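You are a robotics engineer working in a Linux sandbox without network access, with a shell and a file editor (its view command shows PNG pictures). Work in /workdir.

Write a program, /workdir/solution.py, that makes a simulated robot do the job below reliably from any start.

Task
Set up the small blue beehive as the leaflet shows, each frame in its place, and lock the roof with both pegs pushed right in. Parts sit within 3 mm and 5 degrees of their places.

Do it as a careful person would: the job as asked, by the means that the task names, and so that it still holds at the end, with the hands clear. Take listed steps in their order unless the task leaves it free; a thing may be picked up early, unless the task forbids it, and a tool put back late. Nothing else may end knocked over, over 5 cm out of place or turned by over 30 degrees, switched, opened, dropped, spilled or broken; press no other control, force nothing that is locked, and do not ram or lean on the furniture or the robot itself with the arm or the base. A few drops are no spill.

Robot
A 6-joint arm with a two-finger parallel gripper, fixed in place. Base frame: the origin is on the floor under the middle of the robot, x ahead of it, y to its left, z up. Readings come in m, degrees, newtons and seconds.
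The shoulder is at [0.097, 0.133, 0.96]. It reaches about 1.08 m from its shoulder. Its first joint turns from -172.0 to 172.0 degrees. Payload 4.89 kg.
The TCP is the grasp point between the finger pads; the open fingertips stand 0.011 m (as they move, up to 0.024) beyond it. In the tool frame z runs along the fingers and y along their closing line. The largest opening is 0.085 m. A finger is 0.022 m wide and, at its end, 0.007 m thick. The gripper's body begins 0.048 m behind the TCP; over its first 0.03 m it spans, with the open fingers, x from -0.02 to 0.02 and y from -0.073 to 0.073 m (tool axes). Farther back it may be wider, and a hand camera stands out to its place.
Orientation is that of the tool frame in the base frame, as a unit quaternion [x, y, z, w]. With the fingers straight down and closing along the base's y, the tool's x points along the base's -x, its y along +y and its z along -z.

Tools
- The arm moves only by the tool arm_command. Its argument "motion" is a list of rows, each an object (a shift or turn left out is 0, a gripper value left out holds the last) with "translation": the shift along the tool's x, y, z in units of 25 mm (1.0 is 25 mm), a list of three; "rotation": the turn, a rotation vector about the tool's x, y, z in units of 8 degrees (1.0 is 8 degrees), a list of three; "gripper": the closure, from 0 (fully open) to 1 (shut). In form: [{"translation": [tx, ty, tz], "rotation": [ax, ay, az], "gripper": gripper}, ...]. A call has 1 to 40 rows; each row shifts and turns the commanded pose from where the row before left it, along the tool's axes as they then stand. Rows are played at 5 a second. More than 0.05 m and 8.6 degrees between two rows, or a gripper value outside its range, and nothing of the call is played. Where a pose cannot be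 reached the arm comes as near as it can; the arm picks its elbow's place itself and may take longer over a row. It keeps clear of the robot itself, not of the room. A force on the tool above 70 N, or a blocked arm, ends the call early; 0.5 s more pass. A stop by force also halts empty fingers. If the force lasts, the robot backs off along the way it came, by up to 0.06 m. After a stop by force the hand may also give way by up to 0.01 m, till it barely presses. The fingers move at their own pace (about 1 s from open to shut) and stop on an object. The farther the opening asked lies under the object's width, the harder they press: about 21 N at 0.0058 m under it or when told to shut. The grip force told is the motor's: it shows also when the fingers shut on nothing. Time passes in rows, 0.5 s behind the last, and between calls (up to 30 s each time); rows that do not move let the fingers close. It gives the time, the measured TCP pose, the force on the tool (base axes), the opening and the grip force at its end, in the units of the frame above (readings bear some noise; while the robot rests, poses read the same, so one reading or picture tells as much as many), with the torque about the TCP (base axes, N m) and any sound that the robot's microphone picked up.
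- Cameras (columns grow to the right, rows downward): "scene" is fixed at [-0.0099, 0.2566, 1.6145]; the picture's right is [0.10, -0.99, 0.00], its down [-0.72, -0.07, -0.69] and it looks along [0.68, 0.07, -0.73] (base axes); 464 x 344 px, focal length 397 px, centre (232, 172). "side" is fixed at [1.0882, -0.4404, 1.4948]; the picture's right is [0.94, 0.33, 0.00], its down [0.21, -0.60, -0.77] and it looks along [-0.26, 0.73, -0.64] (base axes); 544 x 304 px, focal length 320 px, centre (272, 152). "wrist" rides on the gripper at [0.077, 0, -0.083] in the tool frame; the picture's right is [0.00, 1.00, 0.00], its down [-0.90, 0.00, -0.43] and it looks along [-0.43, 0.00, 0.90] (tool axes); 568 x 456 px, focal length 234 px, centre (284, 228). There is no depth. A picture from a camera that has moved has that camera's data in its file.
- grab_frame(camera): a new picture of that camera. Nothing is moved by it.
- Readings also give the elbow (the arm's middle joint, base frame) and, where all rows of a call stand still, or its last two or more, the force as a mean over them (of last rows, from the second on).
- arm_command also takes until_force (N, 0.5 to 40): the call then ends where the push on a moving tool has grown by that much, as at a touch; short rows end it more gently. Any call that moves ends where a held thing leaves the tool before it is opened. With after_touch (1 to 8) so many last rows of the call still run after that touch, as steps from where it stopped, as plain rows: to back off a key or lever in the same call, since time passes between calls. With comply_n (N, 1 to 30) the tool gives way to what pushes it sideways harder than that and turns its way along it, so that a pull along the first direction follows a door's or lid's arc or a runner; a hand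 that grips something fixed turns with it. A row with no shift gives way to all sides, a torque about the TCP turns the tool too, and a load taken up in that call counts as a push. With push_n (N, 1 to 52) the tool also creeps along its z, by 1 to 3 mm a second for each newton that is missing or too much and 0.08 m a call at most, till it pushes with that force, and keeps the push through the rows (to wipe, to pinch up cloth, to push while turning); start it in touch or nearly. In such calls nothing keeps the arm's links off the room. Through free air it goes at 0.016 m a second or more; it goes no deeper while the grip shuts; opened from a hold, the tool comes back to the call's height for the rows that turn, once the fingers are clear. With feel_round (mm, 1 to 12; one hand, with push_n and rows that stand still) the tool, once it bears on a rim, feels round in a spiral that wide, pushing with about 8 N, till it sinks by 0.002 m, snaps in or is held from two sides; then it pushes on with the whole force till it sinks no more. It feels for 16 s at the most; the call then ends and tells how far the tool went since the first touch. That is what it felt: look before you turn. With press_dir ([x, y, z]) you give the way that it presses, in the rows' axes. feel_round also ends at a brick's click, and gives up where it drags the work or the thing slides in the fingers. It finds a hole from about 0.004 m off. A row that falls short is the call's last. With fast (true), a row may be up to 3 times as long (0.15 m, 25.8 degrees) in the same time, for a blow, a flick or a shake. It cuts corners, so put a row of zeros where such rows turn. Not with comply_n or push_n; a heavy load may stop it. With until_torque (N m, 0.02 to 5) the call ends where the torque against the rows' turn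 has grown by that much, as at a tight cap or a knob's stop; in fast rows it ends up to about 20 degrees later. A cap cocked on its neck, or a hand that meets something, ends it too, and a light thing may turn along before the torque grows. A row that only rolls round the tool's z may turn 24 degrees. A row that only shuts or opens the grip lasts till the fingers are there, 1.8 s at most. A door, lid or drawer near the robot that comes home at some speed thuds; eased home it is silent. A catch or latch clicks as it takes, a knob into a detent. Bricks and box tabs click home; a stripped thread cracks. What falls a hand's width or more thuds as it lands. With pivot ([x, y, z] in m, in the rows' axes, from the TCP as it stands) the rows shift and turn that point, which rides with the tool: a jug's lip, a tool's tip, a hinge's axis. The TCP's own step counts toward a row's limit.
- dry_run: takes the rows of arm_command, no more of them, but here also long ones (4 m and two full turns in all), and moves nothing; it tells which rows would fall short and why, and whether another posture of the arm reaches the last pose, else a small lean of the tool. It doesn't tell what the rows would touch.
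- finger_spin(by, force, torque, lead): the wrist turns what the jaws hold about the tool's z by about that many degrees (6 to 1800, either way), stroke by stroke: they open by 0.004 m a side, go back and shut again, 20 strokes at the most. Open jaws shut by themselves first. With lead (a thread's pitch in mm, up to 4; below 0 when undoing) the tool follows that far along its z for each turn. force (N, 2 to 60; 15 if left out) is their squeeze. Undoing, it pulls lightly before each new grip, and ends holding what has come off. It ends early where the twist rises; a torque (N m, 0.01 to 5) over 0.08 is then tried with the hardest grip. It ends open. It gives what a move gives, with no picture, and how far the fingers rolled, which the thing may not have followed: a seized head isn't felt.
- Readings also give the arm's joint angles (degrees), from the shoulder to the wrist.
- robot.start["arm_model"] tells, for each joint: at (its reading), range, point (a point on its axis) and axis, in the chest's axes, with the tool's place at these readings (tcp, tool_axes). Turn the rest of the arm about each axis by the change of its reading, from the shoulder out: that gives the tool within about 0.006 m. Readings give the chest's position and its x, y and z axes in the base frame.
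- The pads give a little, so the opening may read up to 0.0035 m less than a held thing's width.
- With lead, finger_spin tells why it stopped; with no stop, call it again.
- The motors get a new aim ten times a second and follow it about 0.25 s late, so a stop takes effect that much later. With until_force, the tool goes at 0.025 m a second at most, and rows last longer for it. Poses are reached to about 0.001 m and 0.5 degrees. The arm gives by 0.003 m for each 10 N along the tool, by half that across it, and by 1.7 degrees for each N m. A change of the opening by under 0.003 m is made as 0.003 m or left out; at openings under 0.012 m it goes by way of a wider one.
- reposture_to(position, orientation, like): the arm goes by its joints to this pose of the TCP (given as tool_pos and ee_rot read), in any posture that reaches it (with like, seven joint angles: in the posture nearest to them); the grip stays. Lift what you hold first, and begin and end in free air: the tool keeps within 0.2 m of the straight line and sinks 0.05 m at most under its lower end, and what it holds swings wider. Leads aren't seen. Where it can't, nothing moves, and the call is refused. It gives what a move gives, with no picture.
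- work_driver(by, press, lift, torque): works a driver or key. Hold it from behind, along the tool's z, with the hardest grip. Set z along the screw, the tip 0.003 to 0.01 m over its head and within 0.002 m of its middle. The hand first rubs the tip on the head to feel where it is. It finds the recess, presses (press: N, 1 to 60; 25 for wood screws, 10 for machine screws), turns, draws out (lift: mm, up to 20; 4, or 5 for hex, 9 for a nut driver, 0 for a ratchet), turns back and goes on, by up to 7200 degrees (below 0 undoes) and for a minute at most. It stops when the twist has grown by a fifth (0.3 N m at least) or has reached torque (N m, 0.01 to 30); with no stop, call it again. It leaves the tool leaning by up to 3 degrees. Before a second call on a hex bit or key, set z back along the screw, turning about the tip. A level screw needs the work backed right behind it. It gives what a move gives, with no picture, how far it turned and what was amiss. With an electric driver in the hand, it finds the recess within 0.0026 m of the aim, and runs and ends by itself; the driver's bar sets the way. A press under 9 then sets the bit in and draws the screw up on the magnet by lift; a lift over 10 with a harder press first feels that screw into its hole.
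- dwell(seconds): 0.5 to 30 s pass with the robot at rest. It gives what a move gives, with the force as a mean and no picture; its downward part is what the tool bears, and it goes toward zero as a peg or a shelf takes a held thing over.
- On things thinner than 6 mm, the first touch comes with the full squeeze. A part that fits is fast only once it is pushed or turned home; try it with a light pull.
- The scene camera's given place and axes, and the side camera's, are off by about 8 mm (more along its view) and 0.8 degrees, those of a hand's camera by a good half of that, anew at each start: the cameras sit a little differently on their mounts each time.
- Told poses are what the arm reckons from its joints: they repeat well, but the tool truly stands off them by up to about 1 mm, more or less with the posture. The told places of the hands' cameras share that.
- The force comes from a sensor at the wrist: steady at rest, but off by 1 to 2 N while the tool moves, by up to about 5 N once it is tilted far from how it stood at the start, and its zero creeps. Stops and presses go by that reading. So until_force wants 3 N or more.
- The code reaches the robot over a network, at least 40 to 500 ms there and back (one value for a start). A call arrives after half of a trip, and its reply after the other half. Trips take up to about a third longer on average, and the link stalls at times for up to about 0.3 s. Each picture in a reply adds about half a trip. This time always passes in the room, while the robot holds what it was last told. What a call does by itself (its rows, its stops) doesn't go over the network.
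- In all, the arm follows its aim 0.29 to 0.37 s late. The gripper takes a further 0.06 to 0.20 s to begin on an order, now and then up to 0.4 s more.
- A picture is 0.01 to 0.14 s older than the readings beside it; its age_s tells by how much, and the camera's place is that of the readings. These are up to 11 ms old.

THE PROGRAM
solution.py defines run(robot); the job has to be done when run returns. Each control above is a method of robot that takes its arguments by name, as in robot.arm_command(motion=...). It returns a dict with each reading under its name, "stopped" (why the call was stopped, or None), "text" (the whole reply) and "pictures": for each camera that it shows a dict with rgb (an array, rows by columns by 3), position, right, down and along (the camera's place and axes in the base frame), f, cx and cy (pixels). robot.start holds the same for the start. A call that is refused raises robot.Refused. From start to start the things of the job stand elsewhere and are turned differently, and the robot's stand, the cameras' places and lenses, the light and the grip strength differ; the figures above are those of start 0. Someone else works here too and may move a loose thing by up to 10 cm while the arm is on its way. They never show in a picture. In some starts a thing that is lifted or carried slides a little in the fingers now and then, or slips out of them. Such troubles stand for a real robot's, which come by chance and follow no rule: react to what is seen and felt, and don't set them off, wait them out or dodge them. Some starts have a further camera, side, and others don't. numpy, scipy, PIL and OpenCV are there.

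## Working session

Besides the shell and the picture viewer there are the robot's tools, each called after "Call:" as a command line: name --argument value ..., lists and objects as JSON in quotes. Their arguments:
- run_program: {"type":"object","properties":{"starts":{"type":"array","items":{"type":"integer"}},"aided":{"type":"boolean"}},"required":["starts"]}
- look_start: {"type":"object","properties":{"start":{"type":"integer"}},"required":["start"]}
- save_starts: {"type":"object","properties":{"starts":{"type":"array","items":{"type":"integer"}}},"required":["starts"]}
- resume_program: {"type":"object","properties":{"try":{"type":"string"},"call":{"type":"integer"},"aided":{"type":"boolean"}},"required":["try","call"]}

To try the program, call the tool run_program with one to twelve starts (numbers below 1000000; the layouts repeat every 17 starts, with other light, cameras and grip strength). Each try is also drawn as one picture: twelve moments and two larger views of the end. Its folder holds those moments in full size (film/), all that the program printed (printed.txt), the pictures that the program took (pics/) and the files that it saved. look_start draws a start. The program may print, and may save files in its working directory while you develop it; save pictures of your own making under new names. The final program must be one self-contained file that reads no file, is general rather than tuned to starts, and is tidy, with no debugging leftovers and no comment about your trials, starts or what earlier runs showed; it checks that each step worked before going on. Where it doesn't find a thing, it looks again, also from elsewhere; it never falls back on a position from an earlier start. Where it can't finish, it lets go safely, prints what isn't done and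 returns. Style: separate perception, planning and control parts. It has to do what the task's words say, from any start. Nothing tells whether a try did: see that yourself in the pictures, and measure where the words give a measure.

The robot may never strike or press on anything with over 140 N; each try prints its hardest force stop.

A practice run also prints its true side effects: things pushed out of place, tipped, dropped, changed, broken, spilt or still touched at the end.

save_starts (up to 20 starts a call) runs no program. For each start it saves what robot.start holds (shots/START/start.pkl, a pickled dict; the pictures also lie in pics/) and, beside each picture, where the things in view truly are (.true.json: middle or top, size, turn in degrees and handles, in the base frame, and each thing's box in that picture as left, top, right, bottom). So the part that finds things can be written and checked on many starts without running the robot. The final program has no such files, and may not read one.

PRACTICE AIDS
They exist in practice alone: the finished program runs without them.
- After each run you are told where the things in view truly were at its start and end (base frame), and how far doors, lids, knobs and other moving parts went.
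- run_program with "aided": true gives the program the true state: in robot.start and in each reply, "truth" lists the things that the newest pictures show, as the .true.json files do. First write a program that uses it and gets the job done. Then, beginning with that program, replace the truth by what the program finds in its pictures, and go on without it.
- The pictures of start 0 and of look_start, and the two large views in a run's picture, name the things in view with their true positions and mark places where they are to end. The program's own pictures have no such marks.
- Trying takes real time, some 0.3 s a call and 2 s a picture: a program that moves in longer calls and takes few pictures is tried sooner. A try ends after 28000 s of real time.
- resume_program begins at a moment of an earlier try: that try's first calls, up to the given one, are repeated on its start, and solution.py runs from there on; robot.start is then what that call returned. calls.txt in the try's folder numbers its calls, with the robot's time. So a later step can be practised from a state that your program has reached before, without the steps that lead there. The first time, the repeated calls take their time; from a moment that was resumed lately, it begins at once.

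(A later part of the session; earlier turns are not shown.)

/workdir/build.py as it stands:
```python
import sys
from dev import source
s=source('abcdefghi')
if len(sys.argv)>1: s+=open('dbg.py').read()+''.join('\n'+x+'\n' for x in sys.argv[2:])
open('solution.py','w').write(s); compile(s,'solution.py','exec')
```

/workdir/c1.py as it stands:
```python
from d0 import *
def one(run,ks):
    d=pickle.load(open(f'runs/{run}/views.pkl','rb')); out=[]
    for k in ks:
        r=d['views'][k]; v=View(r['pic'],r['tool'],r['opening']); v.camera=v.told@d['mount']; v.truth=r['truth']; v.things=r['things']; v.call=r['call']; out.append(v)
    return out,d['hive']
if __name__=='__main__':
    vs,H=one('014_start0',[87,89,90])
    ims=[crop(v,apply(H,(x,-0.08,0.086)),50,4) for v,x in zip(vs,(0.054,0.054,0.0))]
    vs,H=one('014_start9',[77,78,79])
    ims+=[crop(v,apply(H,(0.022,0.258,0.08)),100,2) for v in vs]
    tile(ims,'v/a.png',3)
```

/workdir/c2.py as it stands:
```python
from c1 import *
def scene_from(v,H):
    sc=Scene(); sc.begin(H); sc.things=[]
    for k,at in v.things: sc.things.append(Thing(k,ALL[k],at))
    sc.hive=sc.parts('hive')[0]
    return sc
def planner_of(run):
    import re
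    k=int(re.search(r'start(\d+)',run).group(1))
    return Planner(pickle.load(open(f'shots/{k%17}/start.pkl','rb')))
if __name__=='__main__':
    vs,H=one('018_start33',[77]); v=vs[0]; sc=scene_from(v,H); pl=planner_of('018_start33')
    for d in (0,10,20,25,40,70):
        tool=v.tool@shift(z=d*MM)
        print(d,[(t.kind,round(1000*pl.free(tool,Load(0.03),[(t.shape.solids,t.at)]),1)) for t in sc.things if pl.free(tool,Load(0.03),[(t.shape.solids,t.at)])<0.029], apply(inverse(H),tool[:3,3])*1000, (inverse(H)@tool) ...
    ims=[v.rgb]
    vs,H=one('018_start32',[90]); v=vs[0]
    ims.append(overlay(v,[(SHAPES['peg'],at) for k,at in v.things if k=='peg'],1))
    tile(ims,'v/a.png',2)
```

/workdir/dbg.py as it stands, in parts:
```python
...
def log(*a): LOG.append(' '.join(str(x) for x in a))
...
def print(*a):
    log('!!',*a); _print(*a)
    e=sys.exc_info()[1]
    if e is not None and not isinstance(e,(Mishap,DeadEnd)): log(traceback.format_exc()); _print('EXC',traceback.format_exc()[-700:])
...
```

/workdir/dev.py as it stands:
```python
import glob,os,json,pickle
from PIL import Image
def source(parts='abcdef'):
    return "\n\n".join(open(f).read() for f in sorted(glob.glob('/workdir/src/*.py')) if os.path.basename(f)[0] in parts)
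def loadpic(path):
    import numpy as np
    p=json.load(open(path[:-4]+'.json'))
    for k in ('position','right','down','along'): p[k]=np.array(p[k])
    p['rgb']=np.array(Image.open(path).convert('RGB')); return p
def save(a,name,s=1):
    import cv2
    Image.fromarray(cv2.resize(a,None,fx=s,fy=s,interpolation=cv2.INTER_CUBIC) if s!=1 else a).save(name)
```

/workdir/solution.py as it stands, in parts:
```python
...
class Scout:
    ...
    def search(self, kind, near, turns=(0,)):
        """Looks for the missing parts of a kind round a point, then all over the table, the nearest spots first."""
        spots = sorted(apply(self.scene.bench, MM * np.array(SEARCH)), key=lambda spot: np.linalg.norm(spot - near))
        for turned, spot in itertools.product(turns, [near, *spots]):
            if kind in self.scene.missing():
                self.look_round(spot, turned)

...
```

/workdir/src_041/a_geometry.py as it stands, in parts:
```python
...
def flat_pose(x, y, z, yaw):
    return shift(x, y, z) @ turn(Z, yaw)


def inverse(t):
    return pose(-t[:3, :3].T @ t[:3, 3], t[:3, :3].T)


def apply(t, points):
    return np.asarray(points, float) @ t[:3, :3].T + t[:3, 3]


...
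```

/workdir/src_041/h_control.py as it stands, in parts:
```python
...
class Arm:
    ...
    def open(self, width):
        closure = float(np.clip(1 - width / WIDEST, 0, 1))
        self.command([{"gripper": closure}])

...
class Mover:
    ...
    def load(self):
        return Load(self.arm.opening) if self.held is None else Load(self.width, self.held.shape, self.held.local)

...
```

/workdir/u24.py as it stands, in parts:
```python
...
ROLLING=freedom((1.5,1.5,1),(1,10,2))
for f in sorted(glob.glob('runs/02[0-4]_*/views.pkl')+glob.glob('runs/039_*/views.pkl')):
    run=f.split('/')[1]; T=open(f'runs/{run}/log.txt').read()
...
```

Call:
run_program --starts '[0,1,3,6,9,11,14,16]' --aided true

```text
start 0: the program ran to its end; ended at 413 s after 172 calls; force stops 0; side effects: none; picture: runs/043_start0/film.png
truly, at the start (base frame, m): red-marked honey frame middle [0.501, 0.623, 0.806], turned -45.0 degrees; pale wax frame middle [0.599, 0.525, 0.806], turned -45.0 degrees; pale wax frame middle [0.469, 0.656, 0.806], turned -45.0 degrees; red-marked honey frame middle [0.566, 0.558, 0.806], turned -45.0 degrees; frame feeder middle [0.534, 0.591, 0.806], turned -45.0 degrees; entrance gate middle [0.819, 0.065, 0.778], turned -45.0 degrees; crown board middle [0.414, 0.463, 0.766], turned -45.0 degrees; queen cage middle [1.015, 0.016, 0.747], turned 150.0 degrees; cork bung middle [0.79, 0.028, 0.763], turned 105.0 degrees; hive roof middle [0.914, 0.248, 0.811], turned 51.0 degrees; roof peg middle [0.62, 0.25, 0.76], turned -121.0 degrees; roof peg middle [0.651, 0.18, 0.76], turned 79.0 degrees
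truly, at the end (base frame, m): red-marked honey frame middle [0.501, 0.623, 0.806], turned -45.0 degrees; pale wax frame middle [0.599, 0.526, 0.806], turned -45.0 degrees; pale wax frame middle [0.469, 0.656, 0.806], turned -45.0 degrees; red-marked honey frame middle [0.566, 0.558, 0.806], turned -45.0 degrees; frame feeder middle [0.534, 0.591, 0.806], turned -45.0 degrees; entrance gate middle [0.819, 0.065, 0.778], turned -45.0 degrees; crown board middle [0.707, 0.375, 0.877], turned -45.0 degrees; queen cage middle [1.015, 0.016, 0.747], turned 150.0 degrees; cork bung middle [0.79, 0.028, 0.763], turned 105.0 degrees; hive roof middle [0.708, 0.377, 0.886], turned -45.0 degrees; roof peg middle [0.615, 0.36, 0.837], turned -45.0 degrees; roof peg middle [0.691, 0.284, 0.837], turned -45.0 degrees; hive body middle [0.696, 0.363, 0.81], turned -45.0 degrees; hive board middle [0.668, 0.336, 0.791], turned -45.0 degrees
the hive is set up and locked
real 579s cpu 46s

start 1: the program ran to its end; ended at 453 s after 179 calls; force stops 0; side effects: none; picture: runs/043_start1/film.png
truly, at the start (base frame, m): red-marked honey frame middle [0.466, 0.729, 0.806], turned -45.0 degrees; pale wax frame middle [0.563, 0.632, 0.806], turned -45.0 degrees; pale wax frame middle [0.433, 0.762, 0.806], turned -45.0 degrees; red-marked honey frame middle [0.531, 0.664, 0.806], turned -45.0 degrees; frame feeder middle [0.498, 0.697, 0.806], turned -45.0 degrees; entrance gate middle [0.783, 0.171, 0.778], turned -45.0 degrees; crown board middle [0.303, 0.634, 0.766], turned -22.0 degrees; queen cage middle [0.899, 0.033, 0.747], turned 137.0 degrees; cork bung middle [0.74, 0.149, 0.763], turned -44.0 degrees; hive roof middle [0.923, 0.272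, 0.811], turned 132.0 degrees; roof peg middle [0.628, 0.305, 0.76], turned 86.0 degrees; roof peg middle [0.745, 0.286, 0.76], turned 48.0 degrees
truly, at the end (base frame, m): red-marked honey frame middle [0.466, 0.729, 0.806], turned -45.0 degrees; pale wax frame middle [0.563, 0.632, 0.806], turned -45.0 degrees; pale wax frame middle [0.433, 0.762, 0.806], turned -45.0 degrees; red-marked honey frame middle [0.531, 0.664, 0.806], turned -45.0 degrees; frame feeder middle [0.498, 0.697, 0.806], turned -45.0 degrees; entrance gate middle [0.783, 0.171, 0.778], turned -45.0 degrees; crown board middle [0.672, 0.48, 0.877], turned -45.0 degrees; queen cage middle [0.899, 0.033, 0.747], turned 137.0 degrees; cork bung middle [0.74, 0.149, 0.763], turned -44.0 degrees; hive roof middle [0.673, 0.483, 0.886], turned -45.0 degrees; roof peg middle [0.581, 0.465, 0.837], turned -45.0 degrees; roof peg middle [0.657, 0.389, 0.837], turned -45.0 degrees; hive body middle [0.66, 0.469, 0.81], turned -45.0 degrees; hive board middle [0.633, 0.442, 0.791], turned -45.0 degrees
the hive is set up and locked
real 640s cpu 50s

start 3: the program ran to its end; ended at 466 s after 197 calls; force stops 0; side effects: none; picture: runs/043_start3/film.png
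truly, at the start (base frame, m): red-marked honey frame middle [0.36, 0.552, 0.806], turned -45.0 degrees; pale wax frame middle [0.457, 0.455, 0.806], turned -45.0 degrees; pale wax frame middle [0.327, 0.585, 0.806], turned -45.0 degrees; red-marked honey frame middle [0.425, 0.487, 0.806], turned -45.0 degrees; frame feeder middle [0.392, 0.52, 0.806], turned -45.0 degrees; entrance gate middle [0.677, -0.006, 0.778], turned -45.0 degrees; crown board middle [0.272, 0.392, 0.766], turned -45.0 degrees; queen cage middle [0.692, -0.125, 0.779], turned -104.0 degrees; cork bung middle [0.584, 0.01, 0.763], turned 77.0 degrees; hive roof middle [0.842, 0.156, 0.811], turned 88.0 degrees; roof peg middle [0.535, 0.142, 0.76], turned 29.0 degrees; roof peg middle [0.579, 0.063, 0.76], turned -45.0 degrees; hive body middle [0.554, 0.292, 0.81], turned -45.0 degrees; hive board middle [0.527, 0.265, 0.791], turned -45.0 degrees
truly, at the end (base frame, m): red-marked honey frame middle [0.36, 0.552, 0.806], turned -45.0 degrees; pale wax frame middle [0.458, 0.455, 0.806], turned -45.0 degrees; pale wax frame middle [0.327, 0.585, 0.806], turned -45.0 degrees; red-marked honey frame middle [0.425, 0.487, 0.806], turned -45.0 degrees; frame feeder middle [0.392, 0.52, 0.806], turned -45.0 degrees; entrance gate middle [0.677, -0.006, 0.778], turned -45.0 degrees; crown board middle [0.567, 0.304, 0.877], turned -45.0 degrees; queen cage middle [0.692, -0.125, 0.779], turned -104.0 degrees; cork bung middle [0.584, 0.01, 0.763], turned 77.0 degrees; hive roof middle [0.567, 0.306, 0.886], turned -45.0 degrees; roof peg middle [0.475, 0.288, 0.837], turned -45.0 degrees; roof peg middle [0.551, 0.213, 0.837], turned -45.0 degrees; hive body middle [0.554, 0.293, 0.81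], turned -45.0 degrees; hive board middle [0.527, 0.265, 0.791], turned -45.0 degrees
left peg in: the peg is not where it was
the hive is set up and locked
real 664s cpu 54s

start 6: the program ran to its end; ended at 552 s after 218 calls; force stops 0; side effects: none; picture: runs/043_start6/film.png
truly, at the start (base frame, m): red-marked honey frame middle [0.431, 0.552, 0.806], turned -45.0 degrees; pale wax frame middle [0.528, 0.455, 0.806], turned -45.0 degrees; pale wax frame middle [0.398, 0.585, 0.806], turned -45.0 degrees; red-marked honey frame middle [0.496, 0.487, 0.806], turned -45.0 degrees; frame feeder middle [0.463, 0.52, 0.806], turned -45.0 degrees; entrance gate middle [0.748, -0.006, 0.778], turned -45.0 degrees; crown board middle [0.301, 0.385, 0.766], turned 135.0 degrees; queen cage middle [0.851, -0.053, 0.779], turned 77.0 degrees; cork bung middle [0.686, -0.045, 0.763], turned 93.0 degrees; hive roof middle [0.906, 0.135, 0.811], turned -168.0 degrees; roof peg middle [0.566, 0.08, 0.76], turned 94.0 degrees; roof peg middle [0.617, 0.029, 0.76], turned -122.0 degrees
truly, at the end (base frame, m): red-marked honey frame middle [0.431, 0.552, 0.806], turned -45.0 degrees; pale wax frame middle [0.528, 0.455, 0.806], turned -45.0 degrees; pale wax frame middle [0.398, 0.585, 0.806], turned -45.0 degrees; red-marked honey frame middle [0.496, 0.487, 0.806], turned -45.0 degrees; frame feeder middle [0.463, 0.52, 0.806], turned -45.0 degrees; entrance gate middle [0.748, -0.006, 0.778], turned -45.0 degrees; crown board middle [0.638, 0.305, 0.877], turned -45.0 degrees; queen cage middle [0.851, -0.053, 0.779], turned 77.0 degrees; cork bung middle [0.686, -0.045, 0.763], turned 93.0 degrees; hive roof middle [0.639,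 0.306, 0.886], turned -45.0 degrees; roof peg middle [0.546, 0.289, 0.837], turned -45.0 degrees; roof peg middle [0.622, 0.213, 0.837], turned -45.0 degrees; hive body middle [0.625, 0.293, 0.81], turned -45.0 degrees; hive board middle [0.597, 0.265, 0.791], turned -45.0 degrees
right peg in: the peg is not where it was
the hive is set up and locked
real 814s cpu 62s

start 9: the program ran to its end; ended at 450 s after 193 calls; force stops 0; side effects: none; picture: runs/043_start9/film.png
truly, at the start (base frame, m): red-marked honey frame middle [0.501, 0.694, 0.806], turned -45.0 degrees; pale wax frame middle [0.599, 0.596, 0.806], turned -45.0 degrees; pale wax frame middle [0.469, 0.726, 0.806], turned -45.0 degrees; red-marked honey frame middle [0.566, 0.629, 0.806], turned -45.0 degrees; frame feeder middle [0.534, 0.661, 0.806], turned -45.0 degrees; entrance gate middle [0.819, 0.136, 0.778], turned -45.0 degrees; crown board middle [0.414, 0.534, 0.766], turned -45.0 degrees; queen cage middle [0.867, 0.026, 0.779], turned -17.0 degrees; cork bung middle [0.748, 0.132, 0.763], turned -1.0 degrees; hive roof middle [0.991, 0.277, 0.811], turned 8.0 degrees; roof peg middle [0.663, 0.256, 0.76], turned 83.0 degrees; roof peg middle [0.757, 0.259, 0.76], turned 138.0 degrees; hive body middle [0.695, 0.434, 0.81], turned -45.0 degrees
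truly, at the end (base frame, m): red-marked honey frame middle [0.501, 0.694, 0.806], turned -45.0 degrees; pale wax frame middle [0.599, 0.596, 0.806], turned -45.0 degrees; pale wax frame middle [0.469, 0.726, 0.806], turned -45.0 degrees; red-marked honey frame middle [0.566, 0.629, 0.806], turned -45.0 degrees; frame feeder middle [0.534, 0.661, 0.806], turned -45.0 degrees; entrance gate middle [0.819, 0.136, 0.778], turned -45.0 degrees; crown board middle [0.71, 0.446, 0.877], turned -44.0 degrees; queen cage middle [0.867, 0.026, 0.779], turned -17.0 degrees; cork bung middle [0.748, 0.132, 0.763], turned -1.0 degrees; hive roof middle [0.711, 0.448, 0.886], turned -44.0 degrees; roof peg middle [0.618, 0.43, 0.837], turned -44.0 degrees; roof peg middle [0.695, 0.355, 0.837], turned -44.0 degrees; hive body middle [0.697, 0.435, 0.81], turned -44.0 degrees; hive board middle [0.668, 0.407, 0.791], turned -45.0 degrees
the hive is set up and locked
real 650s cpu 53s

start 11: the program ran to its end; ended at 426 s after 175 calls; force stops 0; side effects: none; picture: runs/043_start11/film.png
truly, at the start (base frame, m): red-marked honey frame middle [0.431, 0.764, 0.806], turned -45.0 degrees; pale wax frame middle [0.528, 0.667, 0.806], turned -45.0 degrees; pale wax frame middle [0.398, 0.797, 0.806], turned -45.0 degrees; red-marked honey frame middle [0.496, 0.699, 0.806], turned -45.0 degrees; frame feeder middle [0.463, 0.732, 0.806], turned -45.0 degrees; entrance gate middle [0.748, 0.206, 0.778], turned -45.0 degrees; crown board middle [0.351, 0.634, 0.766], turned 138.0 degrees; queen cage middle [0.843, 0.059, 0.747], turned 129.0 degrees; cork bung middle [0.718, 0.141, 0.763], turned -148.0 degrees; hive roof middle [0.894, 0.361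, 0.811], turned 137.0 degrees; roof peg middle [0.565, 0.332, 0.76], turned 10.0 degrees; roof peg middle [0.722, 0.362, 0.76], turned -14.0 degrees
truly, at the end (base frame, m): red-marked honey frame middle [0.431, 0.764, 0.806], turned -45.0 degrees; pale wax frame middle [0.528, 0.667, 0.806], turned -45.0 degrees; pale wax frame middle [0.398, 0.797, 0.806], turned -45.0 degrees; red-marked honey frame middle [0.496, 0.699, 0.806], turned -45.0 degrees; frame feeder middle [0.463, 0.732, 0.806], turned -45.0 degrees; entrance gate middle [0.748, 0.206, 0.778], turned -45.0 degrees; crown board middle [0.637, 0.516, 0.877], turned -45.0 degrees; queen cage middle [0.843, 0.059, 0.747], turned 129.0 degrees; cork bung middle [0.718, 0.141, 0.763], turned -148.0 degrees; hive roof middle [0.637, 0.518, 0.886], turned -45.0 degrees; roof peg middle [0.621, 0.425, 0.837], turned -45.0 degrees; roof peg middle [0.544, 0.502, 0.837], turned -45.0 degrees; hive body middle [0.625, 0.505, 0.81], turned -45.0 degrees; hive board middle [0.598, 0.477, 0.791], turned -45.0 degrees
the hive is set up and locked
real 627s cpu 50s

start 14: the program ran to its end; ended at 387 s after 170 calls; force stops 0; side effects: none; picture: runs/043_start14/film.png
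truly, at the start (base frame, m): red-marked honey frame middle [0.466, 0.729, 0.806], turned -45.0 degrees; pale wax frame middle [0.564, 0.631, 0.806], turned -45.0 degrees; pale wax frame middle [0.433, 0.762, 0.806], turned -45.0 degrees; red-marked honey frame middle [0.531, 0.664, 0.806], turned -45.0 degrees; frame feeder middle [0.499, 0.697, 0.806], turned -45.0 degrees; entrance gate middle [0.783, 0.171, 0.778], turned -45.0 degrees; crown board middle [0.323, 0.596, 0.766], turned -50.0 degrees; queen cage middle [0.776, 0.103, 0.779], turned 174.0 degrees; cork bung middle [0.726, 0.145, 0.763], turned 168.0 degrees; hive roof middle [0.901, 0.32, 0.811], turned -133.0 degrees; roof peg middle [0.594, 0.349, 0.76], turned -7.0 degrees; roof peg middle [0.699, 0.216, 0.76], turned -140.0 degrees
truly, at the end (base frame, m): red-marked honey frame middle [0.466, 0.729, 0.806], turned -45.0 degrees; pale wax frame middle [0.564, 0.631, 0.806], turned -45.0 degrees; pale wax frame middle [0.433, 0.762, 0.806], turned -45.0 degrees; red-marked honey frame middle [0.531, 0.664, 0.806], turned -45.0 degrees; frame feeder middle [0.499, 0.697, 0.806], turned -45.0 degrees; entrance gate middle [0.783, 0.171, 0.778], turned -45.0 degrees; crown board middle [0.672, 0.482, 0.877], turned -45.0 degrees; queen cage middle [0.776, 0.103, 0.779], turned 174.0 degrees; cork bung middle [0.726, 0.145, 0.763], turned 168.0 degrees; hive roof middle [0.675, 0.482, 0.886], turned -45.0 degrees; roof peg middle [0.581, 0.465, 0.837], turned -45.0 degrees; roof peg middle [0.658, 0.389, 0.837], turned -45.0 degrees; hive body middle [0.661, 0.47, 0.81], turned -45.0 degrees; hive board middle [0.633, 0.442, 0.791], turned -45.0 degrees
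the hive is set up and locked
real 584s cpu 46s

start 16: the program ran to its end; ended at 524 s after 207 calls; force stops 0; side effects: none; picture: runs/043_start16/film.png
truly, at the start (base frame, m): red-marked honey frame middle [0.537, 0.588, 0.806], turned -45.0 degrees; pale wax frame middle [0.634, 0.49, 0.806], turned -45.0 degrees; pale wax frame middle [0.504, 0.62, 0.806], turned -45.0 degrees; red-marked honey frame middle [0.602, 0.523, 0.806], turned -45.0 degrees; frame feeder middle [0.569, 0.555, 0.806], turned -45.0 degrees; entrance gate middle [0.854, 0.03, 0.778], turned -45.0 degrees; crown board middle [0.449, 0.428, 0.766], turned -45.0 degrees; queen cage middle [0.888, -0.103, 0.779], turned -73.0 degrees; cork bung middle [0.779, 0.027, 0.763], turned -102.0 degrees; hive roof middle [0.989, 0.147, 0.811], turned 86.0 degrees; roof peg middle [0.67, 0.19, 0.76], turned 161.0 degrees; roof peg middle [0.73, 0.064, 0.76], turned -36.0 degrees
truly, at the end (base frame, m): red-marked honey frame middle [0.537, 0.588, 0.806], turned -45.0 degrees; pale wax frame middle [0.634, 0.49, 0.806], turned -45.0 degrees; pale wax frame middle [0.504, 0.62, 0.806], turned -45.0 degrees; red-marked honey frame middle [0.602, 0.523, 0.806], turned -45.0 degrees; frame feeder middle [0.569, 0.555, 0.806], turned -45.0 degrees; entrance gate middle [0.854, 0.03, 0.778], turned -45.0 degrees; crown board middle [0.743, 0.34, 0.877], turned -45.0 degrees; queen cage middle [0.888, -0.103, 0.779], turned -73.0 degrees; cork bung middle [0.779, 0.027, 0.763], turned -102.0 degrees; hive roof middle [0.744, 0.341, 0.886], turned -45.0 degrees; roof peg middle [0.651, 0.325, 0.837], turned -45.0 degrees; roof peg middle [0.727, 0.249, 0.837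], turned -45.0 degrees; hive body middle [0.731, 0.328, 0.81], turned -45.0 degrees; hive board middle [0.704, 0.301, 0.791], turned -45.0 degrees
roof on the hive: the roof does not sit right
the hive is set up and locked
real 737s cpu 53s
```

```bash
cd /workdir && cat > u25.py <<'E'
from c2 import *
for f in sorted(glob.glob('runs/043_*/log.txt')):
    L=open(f).read().split('\n'); i=next(k for k,l in enumerate(L) if l.startswith('== lock'))
    d=pickle.load(open(f.replace('log.txt','views.pkl'),'rb')); tr=d['views'][-1]['truth']
    rf=next(o for o in tr if o['name']=='hive roof'); R=flat_pose(*rf['centre'],rf['yaw'])
    print(f.split('/')[1],[l.split()[1] for l in L if 'ROLL' in l],'END',[(o['tilt'],(1000*apply(inverse(R),o['centre'])).round(1).tolist()) for o in tr if o['name']=='roof peg'])
    for l in L[i:]:
        if 'PEG' in l or 'push' in l and 'False' in l or 'shut' in l and 'shut 0' not in l or '!!' in l and 'locked' not in l: print(l.replace('np.float64','')[:120])
E
python u25.py; sed -n '/== roof/,/== left/p' runs/043_start16/log.txt | cut -c1-190 | grep -v "trim" | head -40
```

```text
043_start0 ['16', '9'] END [(7, [-53.7, -77.8, -49.0]), (7, [53.7, -77.8, -49.0])]
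   PEG left peg in aside 0.0 roll 12.9 [(17, (-75.8)), (17, (-76.1))]
   #139 shut 16.0
   PEG right peg in aside 0.6 roll 13.6 [(8, (-77.2)), (17, (-76.1))]
   #150 shut 16.0
   PEG left peg in aside 0.6 roll -0.4 [(7, (-75.8)), (7, (-76.1))]
   PEG right peg in aside 0.0 roll 1.7 [(7, (-75.8)), (7, (-76.1))]
043_start1 ['-16'] END [(7, [-52.3, -77.8, -49.0]), (7, [55.2, -77.8, -49.0])]
   PEG left peg in aside 1.0 roll -12.2 [(17, (-76.4)), (7, (-76.3))]
   #159 shut 15.9
   PEG right peg in aside 0.3 roll -1.0 [(8, (-77.1)), (7, (-76.3))]
   PEG left peg in aside 0.7 roll -0.6 [(7, (-76.4)), (7, (-76.3))]
   PEG right peg in aside 0.4 roll -1.0 [(7, (-76.4)), (7, (-76.3))]
043_start11 ['16', '9'] END [(7, [54.4, -77.1, -49.0]), (7, [-54.4, -77.1, -49.0])]
   PEG left peg in aside 0.1 roll 12.1 [(17, (-75.4)), (17, (-75.4))]
   #145 shut 16.1
   PEG right peg in aside 0.4 roll 14.2 [(8, (-76.8)), (17, (-75.4))]
   #153 shut 16.1
   PEG left peg in aside 0.0 roll 0.5 [(7, (-75.4)), (7, (-75.4))]
   PEG right peg in aside 0.4 roll -1.1 [(7, (-75.4)), (7, (-75.4))]
043_start14 ['-9', '-9'] END [(8, [-54.4, -78.5, -49.0]), (8, [53.7, -77.8, -49.0])]
   PEG left peg in aside -0.2 roll -9.8 [(15, (-75.1)), (15, (-74.8))]
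   #141 shut 16.0
   PEG right peg in aside -0.7 roll -9.8 [(7, (-75.1)), (15, (-74.8))]
   #148 shut 16.0
   PEG left peg in aside -0.7 roll 3.7 [(8, (-75.1)), (8, (-74.8))]
   PEG right peg in aside -1.0 roll 1.3 [(8, (-75.1)), (8, (-74.8))]
043_start16 [] END [(7, [-54.4, -77.1, -49.0]), (7, [53.0, -77.1, -49.0])]
   PEG left peg in aside -0.4 roll 0.1 [(7, (-75.3)), (7, (-75.6))]
   PEG right peg in aside -0.2 roll -0.3 [(7, (-75.3)), (7, (-75.6))]
043_start3 ['-9', '9'] END [(7, [-52.3, -77.8, -49.0]), (8, [54.4, -77.1, -49.0])]
   PEG left peg in aside 0.4 roll -12.2 [(17, (-76.5)), (17, (-75.1))]
   #168 shut 16.1
   PEG right peg in aside -0.7 roll 13.5 [(8, (-75.8)), (17, (-75.1))]
   #175 shut 16.1
   PEG left peg in aside 0.5 roll 1.1 [(7, (-75.8)), (8, (-75.1))]
   PEG right peg in aside -0.4 roll 1.1 [(7, (-75.8)), (8, (-75.1))]
043_start6 ['9', '9'] END [(7, [-53.7, -77.8, -49.0]), (7, [53.7, -77.8, -49.0])]
   PEG left peg in aside 0.6 roll 11.3 [(17, (-75.2)), (17, (-75.2))]
   #188 shut 16.0
   PEG right peg in aside -0.9 roll 11.6 [(8, (-75.9)), (17, (-75.2))]
   #196 shut 16.0
   PEG left peg in aside 0.3 roll 1.6 [(7, (-75.2)), (7, (-75.2))]
   PEG right peg in aside -0.8 roll 1.6 [(7, (-75.2)), (7, (-75.2))]
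043_start9 ['-9', '-9'] END [(7, [-54.4, -77.6, -49.0]), (7, [53.1, -78.0, -49.0])]
   PEG left peg in aside 0.3 roll -13.2 [(17, (-74.5)), (17, (-74.3))]
   #164 shut 16.1
   PEG right peg in aside -0.5 roll -13.0 [(7, (-75.2)), (17, (-74.3))]
   #171 shut 16.1
   PEG left peg in aside 0.3 roll -1.3 [(7, (-74.5)), (7, (-73.6))]
   PEG right peg in aside -0.1 roll 0.2 [(7, (-74.5)), (7, (-73.6))]
== roof on the hive #56 t=162
   track hive v[24, 25, 26] True d=[0.1 0.5 -0.0 0.0 -0.0 0.1] 0.74/684
   track hive v[24, 25, 26] True d=[0.0 -0.1 0.2 0.0 -0.0 -0.0] 0.75/799
   track roof v[27] True d=[0.2 -0.1 0.3 -0.0 0.0 0.2] 0.77/251
   plan roof on the hive z1.0 cost 5.4 w17 open31 at [310.8 37.2 1.2 -0.0 0.0 131.2]
   track roof v[28] True d=[-0.2 -0.3 -0.5 -0.0 0.0 -0.2] 0.92/312
   #69 feel True left=[-1.0 0.0 0.4 -0.1 0.3 -0.1] F=[-0.5  0.2  0.3] M=[-0.07 -0.06  0.01]
   track roof v[29] True d=[0.3 -0.1 -0.5 -0.0 -0.0 0.1] 0.76/169
   #71 shut 17.1
   #72 feel True left=[-0.2 0.0 -0.0 -0.1 -0.1 -0.1] F=[-0.1  0.2 -3.8] M=[-0.05  0.02  0.03]
   track_held roof v30 SLID [-0.6 -8.8 0.3 -4.8 0.0 -1.7] d=[-0.6 -8.8 0.3 -4.8 0.0 -1.7] 0.24/157 0.85/147 0.63/149 0.85/147 0.24/153 0.33/150 0.55/158
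   track hive v[30] None d=[0.0 0.0 0.0 0.0 0.0 0.0] 0.00/0
   track_held roof v31 firm d=[0.0 0.0 0.0 0.0 -0.0 0.0] 0.86/148 0.86/148 0.86/148 0.29/164
   track hive v[31] None d=[0.0 0.0 0.0 0.0 0.0 0.0] 0.00/0
   #80 stopped=stopped in row 21: the force on the tool changed by as much as was asked; the commanded pose now lies on the row's line, as far along as the tool got F=[ 0.5  0.9 -2. ] M=[ 0.
   #80 feel False left=[3.7 1.9 5.5 0.1 0.2 0.0] F=[ 0.5  0.9 -2. ] M=[ 0.    0.06 -0.05]
   track hive v[32, 33] True d=[-0.4 0.3 -0.1 -0.0 0.0 0.1] 0.86/244
   track_placed roof v[32, 33] True d=[1.6 -2.4 0.6 -0.1 -0.0 -0.1] 0.89/614 0.89/614 0.89/614 0.89/614 0.42/600
   track hive v[32, 33, 34, 35, 36] True d=[0.2 -0.0 -0.0 -0.0 -0.0 -0.1] 0.83/445
   track_placed roof v[32, 33, 34, 35, 36] True d=[-0.1 0.1 0.2 0.1 -0.0 0.0] 0.89/1577 0.89/1577 0.89/1577 0.89/1577 0.89/1577
   refit roof v[37, 38, 39] True d=[0.1 0.0 -0.0 0.0 -0.0 -0.0] 0.90/853 0.91/854 0.17/497 0.16/574 0.91/783 0.91/854 0.90/853
!! roof on the hive: the roof does not sit right
== roof on the hive #97 t=277
   track hive v[40, 41, 42] True d=[0.0 -0.3 -0.1 -0.0 0.0 0.0] 0.81/412
   track hive v[40, 41, 42] True d=[0.0 0.0 -0.1 -0.0 -0.0 0.0] 0.81/412
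   track roof v[43] True d=[-0.3 -0.5 0.3 0.0 -0.0 0.0] 1.00/323
   plan roof on the hive z1.0 cost 0.1 w16 open30 at [1.4 -2.8 75.9 0.0 -0.1 0.0]
   track roof v[44] True d=[0.3 0.5 -0.1 -0.0 -0.0 0.0] 0.95/221
   #110 feel True left=[-0.1 0.6 0.7 -0.0 0.2 -0.2] F=[0.4 0.6 0.5] M=[-0.08  0.08  0.02]
   track roof v[45] True d=[-0.1 0.0 -0.5 -0.0 -0.0 -0.1] 0.84/173
   #112 feel True left=[0.1 0.4 0.5 -0.0 0.2 -0.1] F=[0.3 0.3 0.7] M=[-0.03  0.05  0.  ]
   track roof v[46] True d=[0.0 0.1 0.0 -0.0 -0.0 0.0] 0.85/170
   #114 shut 16.1
   #115 feel True left=[0.2 0.1 -0.2 0.0 0.0 0.0] F=[ 0.3  0.4 -3.3] M=[-0.04  0.07  0.  ]
   track_held roof v47 firm d=[0.6 0.6 -0.0 0.1 -0.2 0.0] 0.84/151 0.87/151 0.87/151 0.20/184
   track hive v[47] None d=[0.0 0.0 0.0 0.0 0.0 0.0] 0.00/0
   #120 stopped=stopped in row 19: the force on the tool changed by as much as was asked; the commanded pose now lies on the row's line, as far along as the tool got F=[ 0.   0.5 -2.4] M=[-0
   #120 feel False left=[-0.0 0.5 7.2 -0.0 0.2 -0.2] F=[ 0.   0.5 -2.4] M=[-0.07 -0.02 -0.01]
   track hive v[48, 49] True d=[0.1 0.6 0.1 0.0 -0.0 -0.0] 0.90/230
   track_placed roof v[48, 49] True d=[0.2 -1.1 0.9 -0.0 -0.3 -0.0] 0.97/538
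```

```bash
cd /workdir && python build.py && rm -rf src_043 && cp -r src src_043 && cp solution.py solution_043.py && python - <<'E'
import ast,re,collections
s=open('solution.py').read(); t=ast.parse(s)
words=collections.Counter(re.findall(r'\w+',s))
names=[n.name for n in ast.walk(t) if isinstance(n,(ast.FunctionDef,ast.ClassDef))]+[x.id for n in t.body if isinstance(n,ast.Assign) for g in n.targets for x in ast.walk(g) if isinstance(x,ast.Name)]
print('unused',[n for n in names if words[n]<2 and not n.startswith('__')])
print('suspicious',[l.strip()[:100] for l in s.split('\n') if re.search(r'truth|pickle|\btrial|debug|TODO|earlier run|sleep|[^.]\bopen\(',l)])
print('prints',[l.strip()[:90] for l in s.split('\n') if 'print(' in l]); print(max(map(len,s.split('\n'))))
E
md5sum solution.py
```

```text
unused []
suspicious ['def open(self, width):']
prints ['print(f"while putting it back: {mishap}")', 'print(f"{name}: {setback}")', 'print("the hive is set up and locked")', 'print(f"gave up ({trouble}); not done: {\', \'.join([*undone, \'pegs pushed right in\'])}")']
120
6f74c3670e4ca851de3ed2f3f7972f5f  solution.py
```

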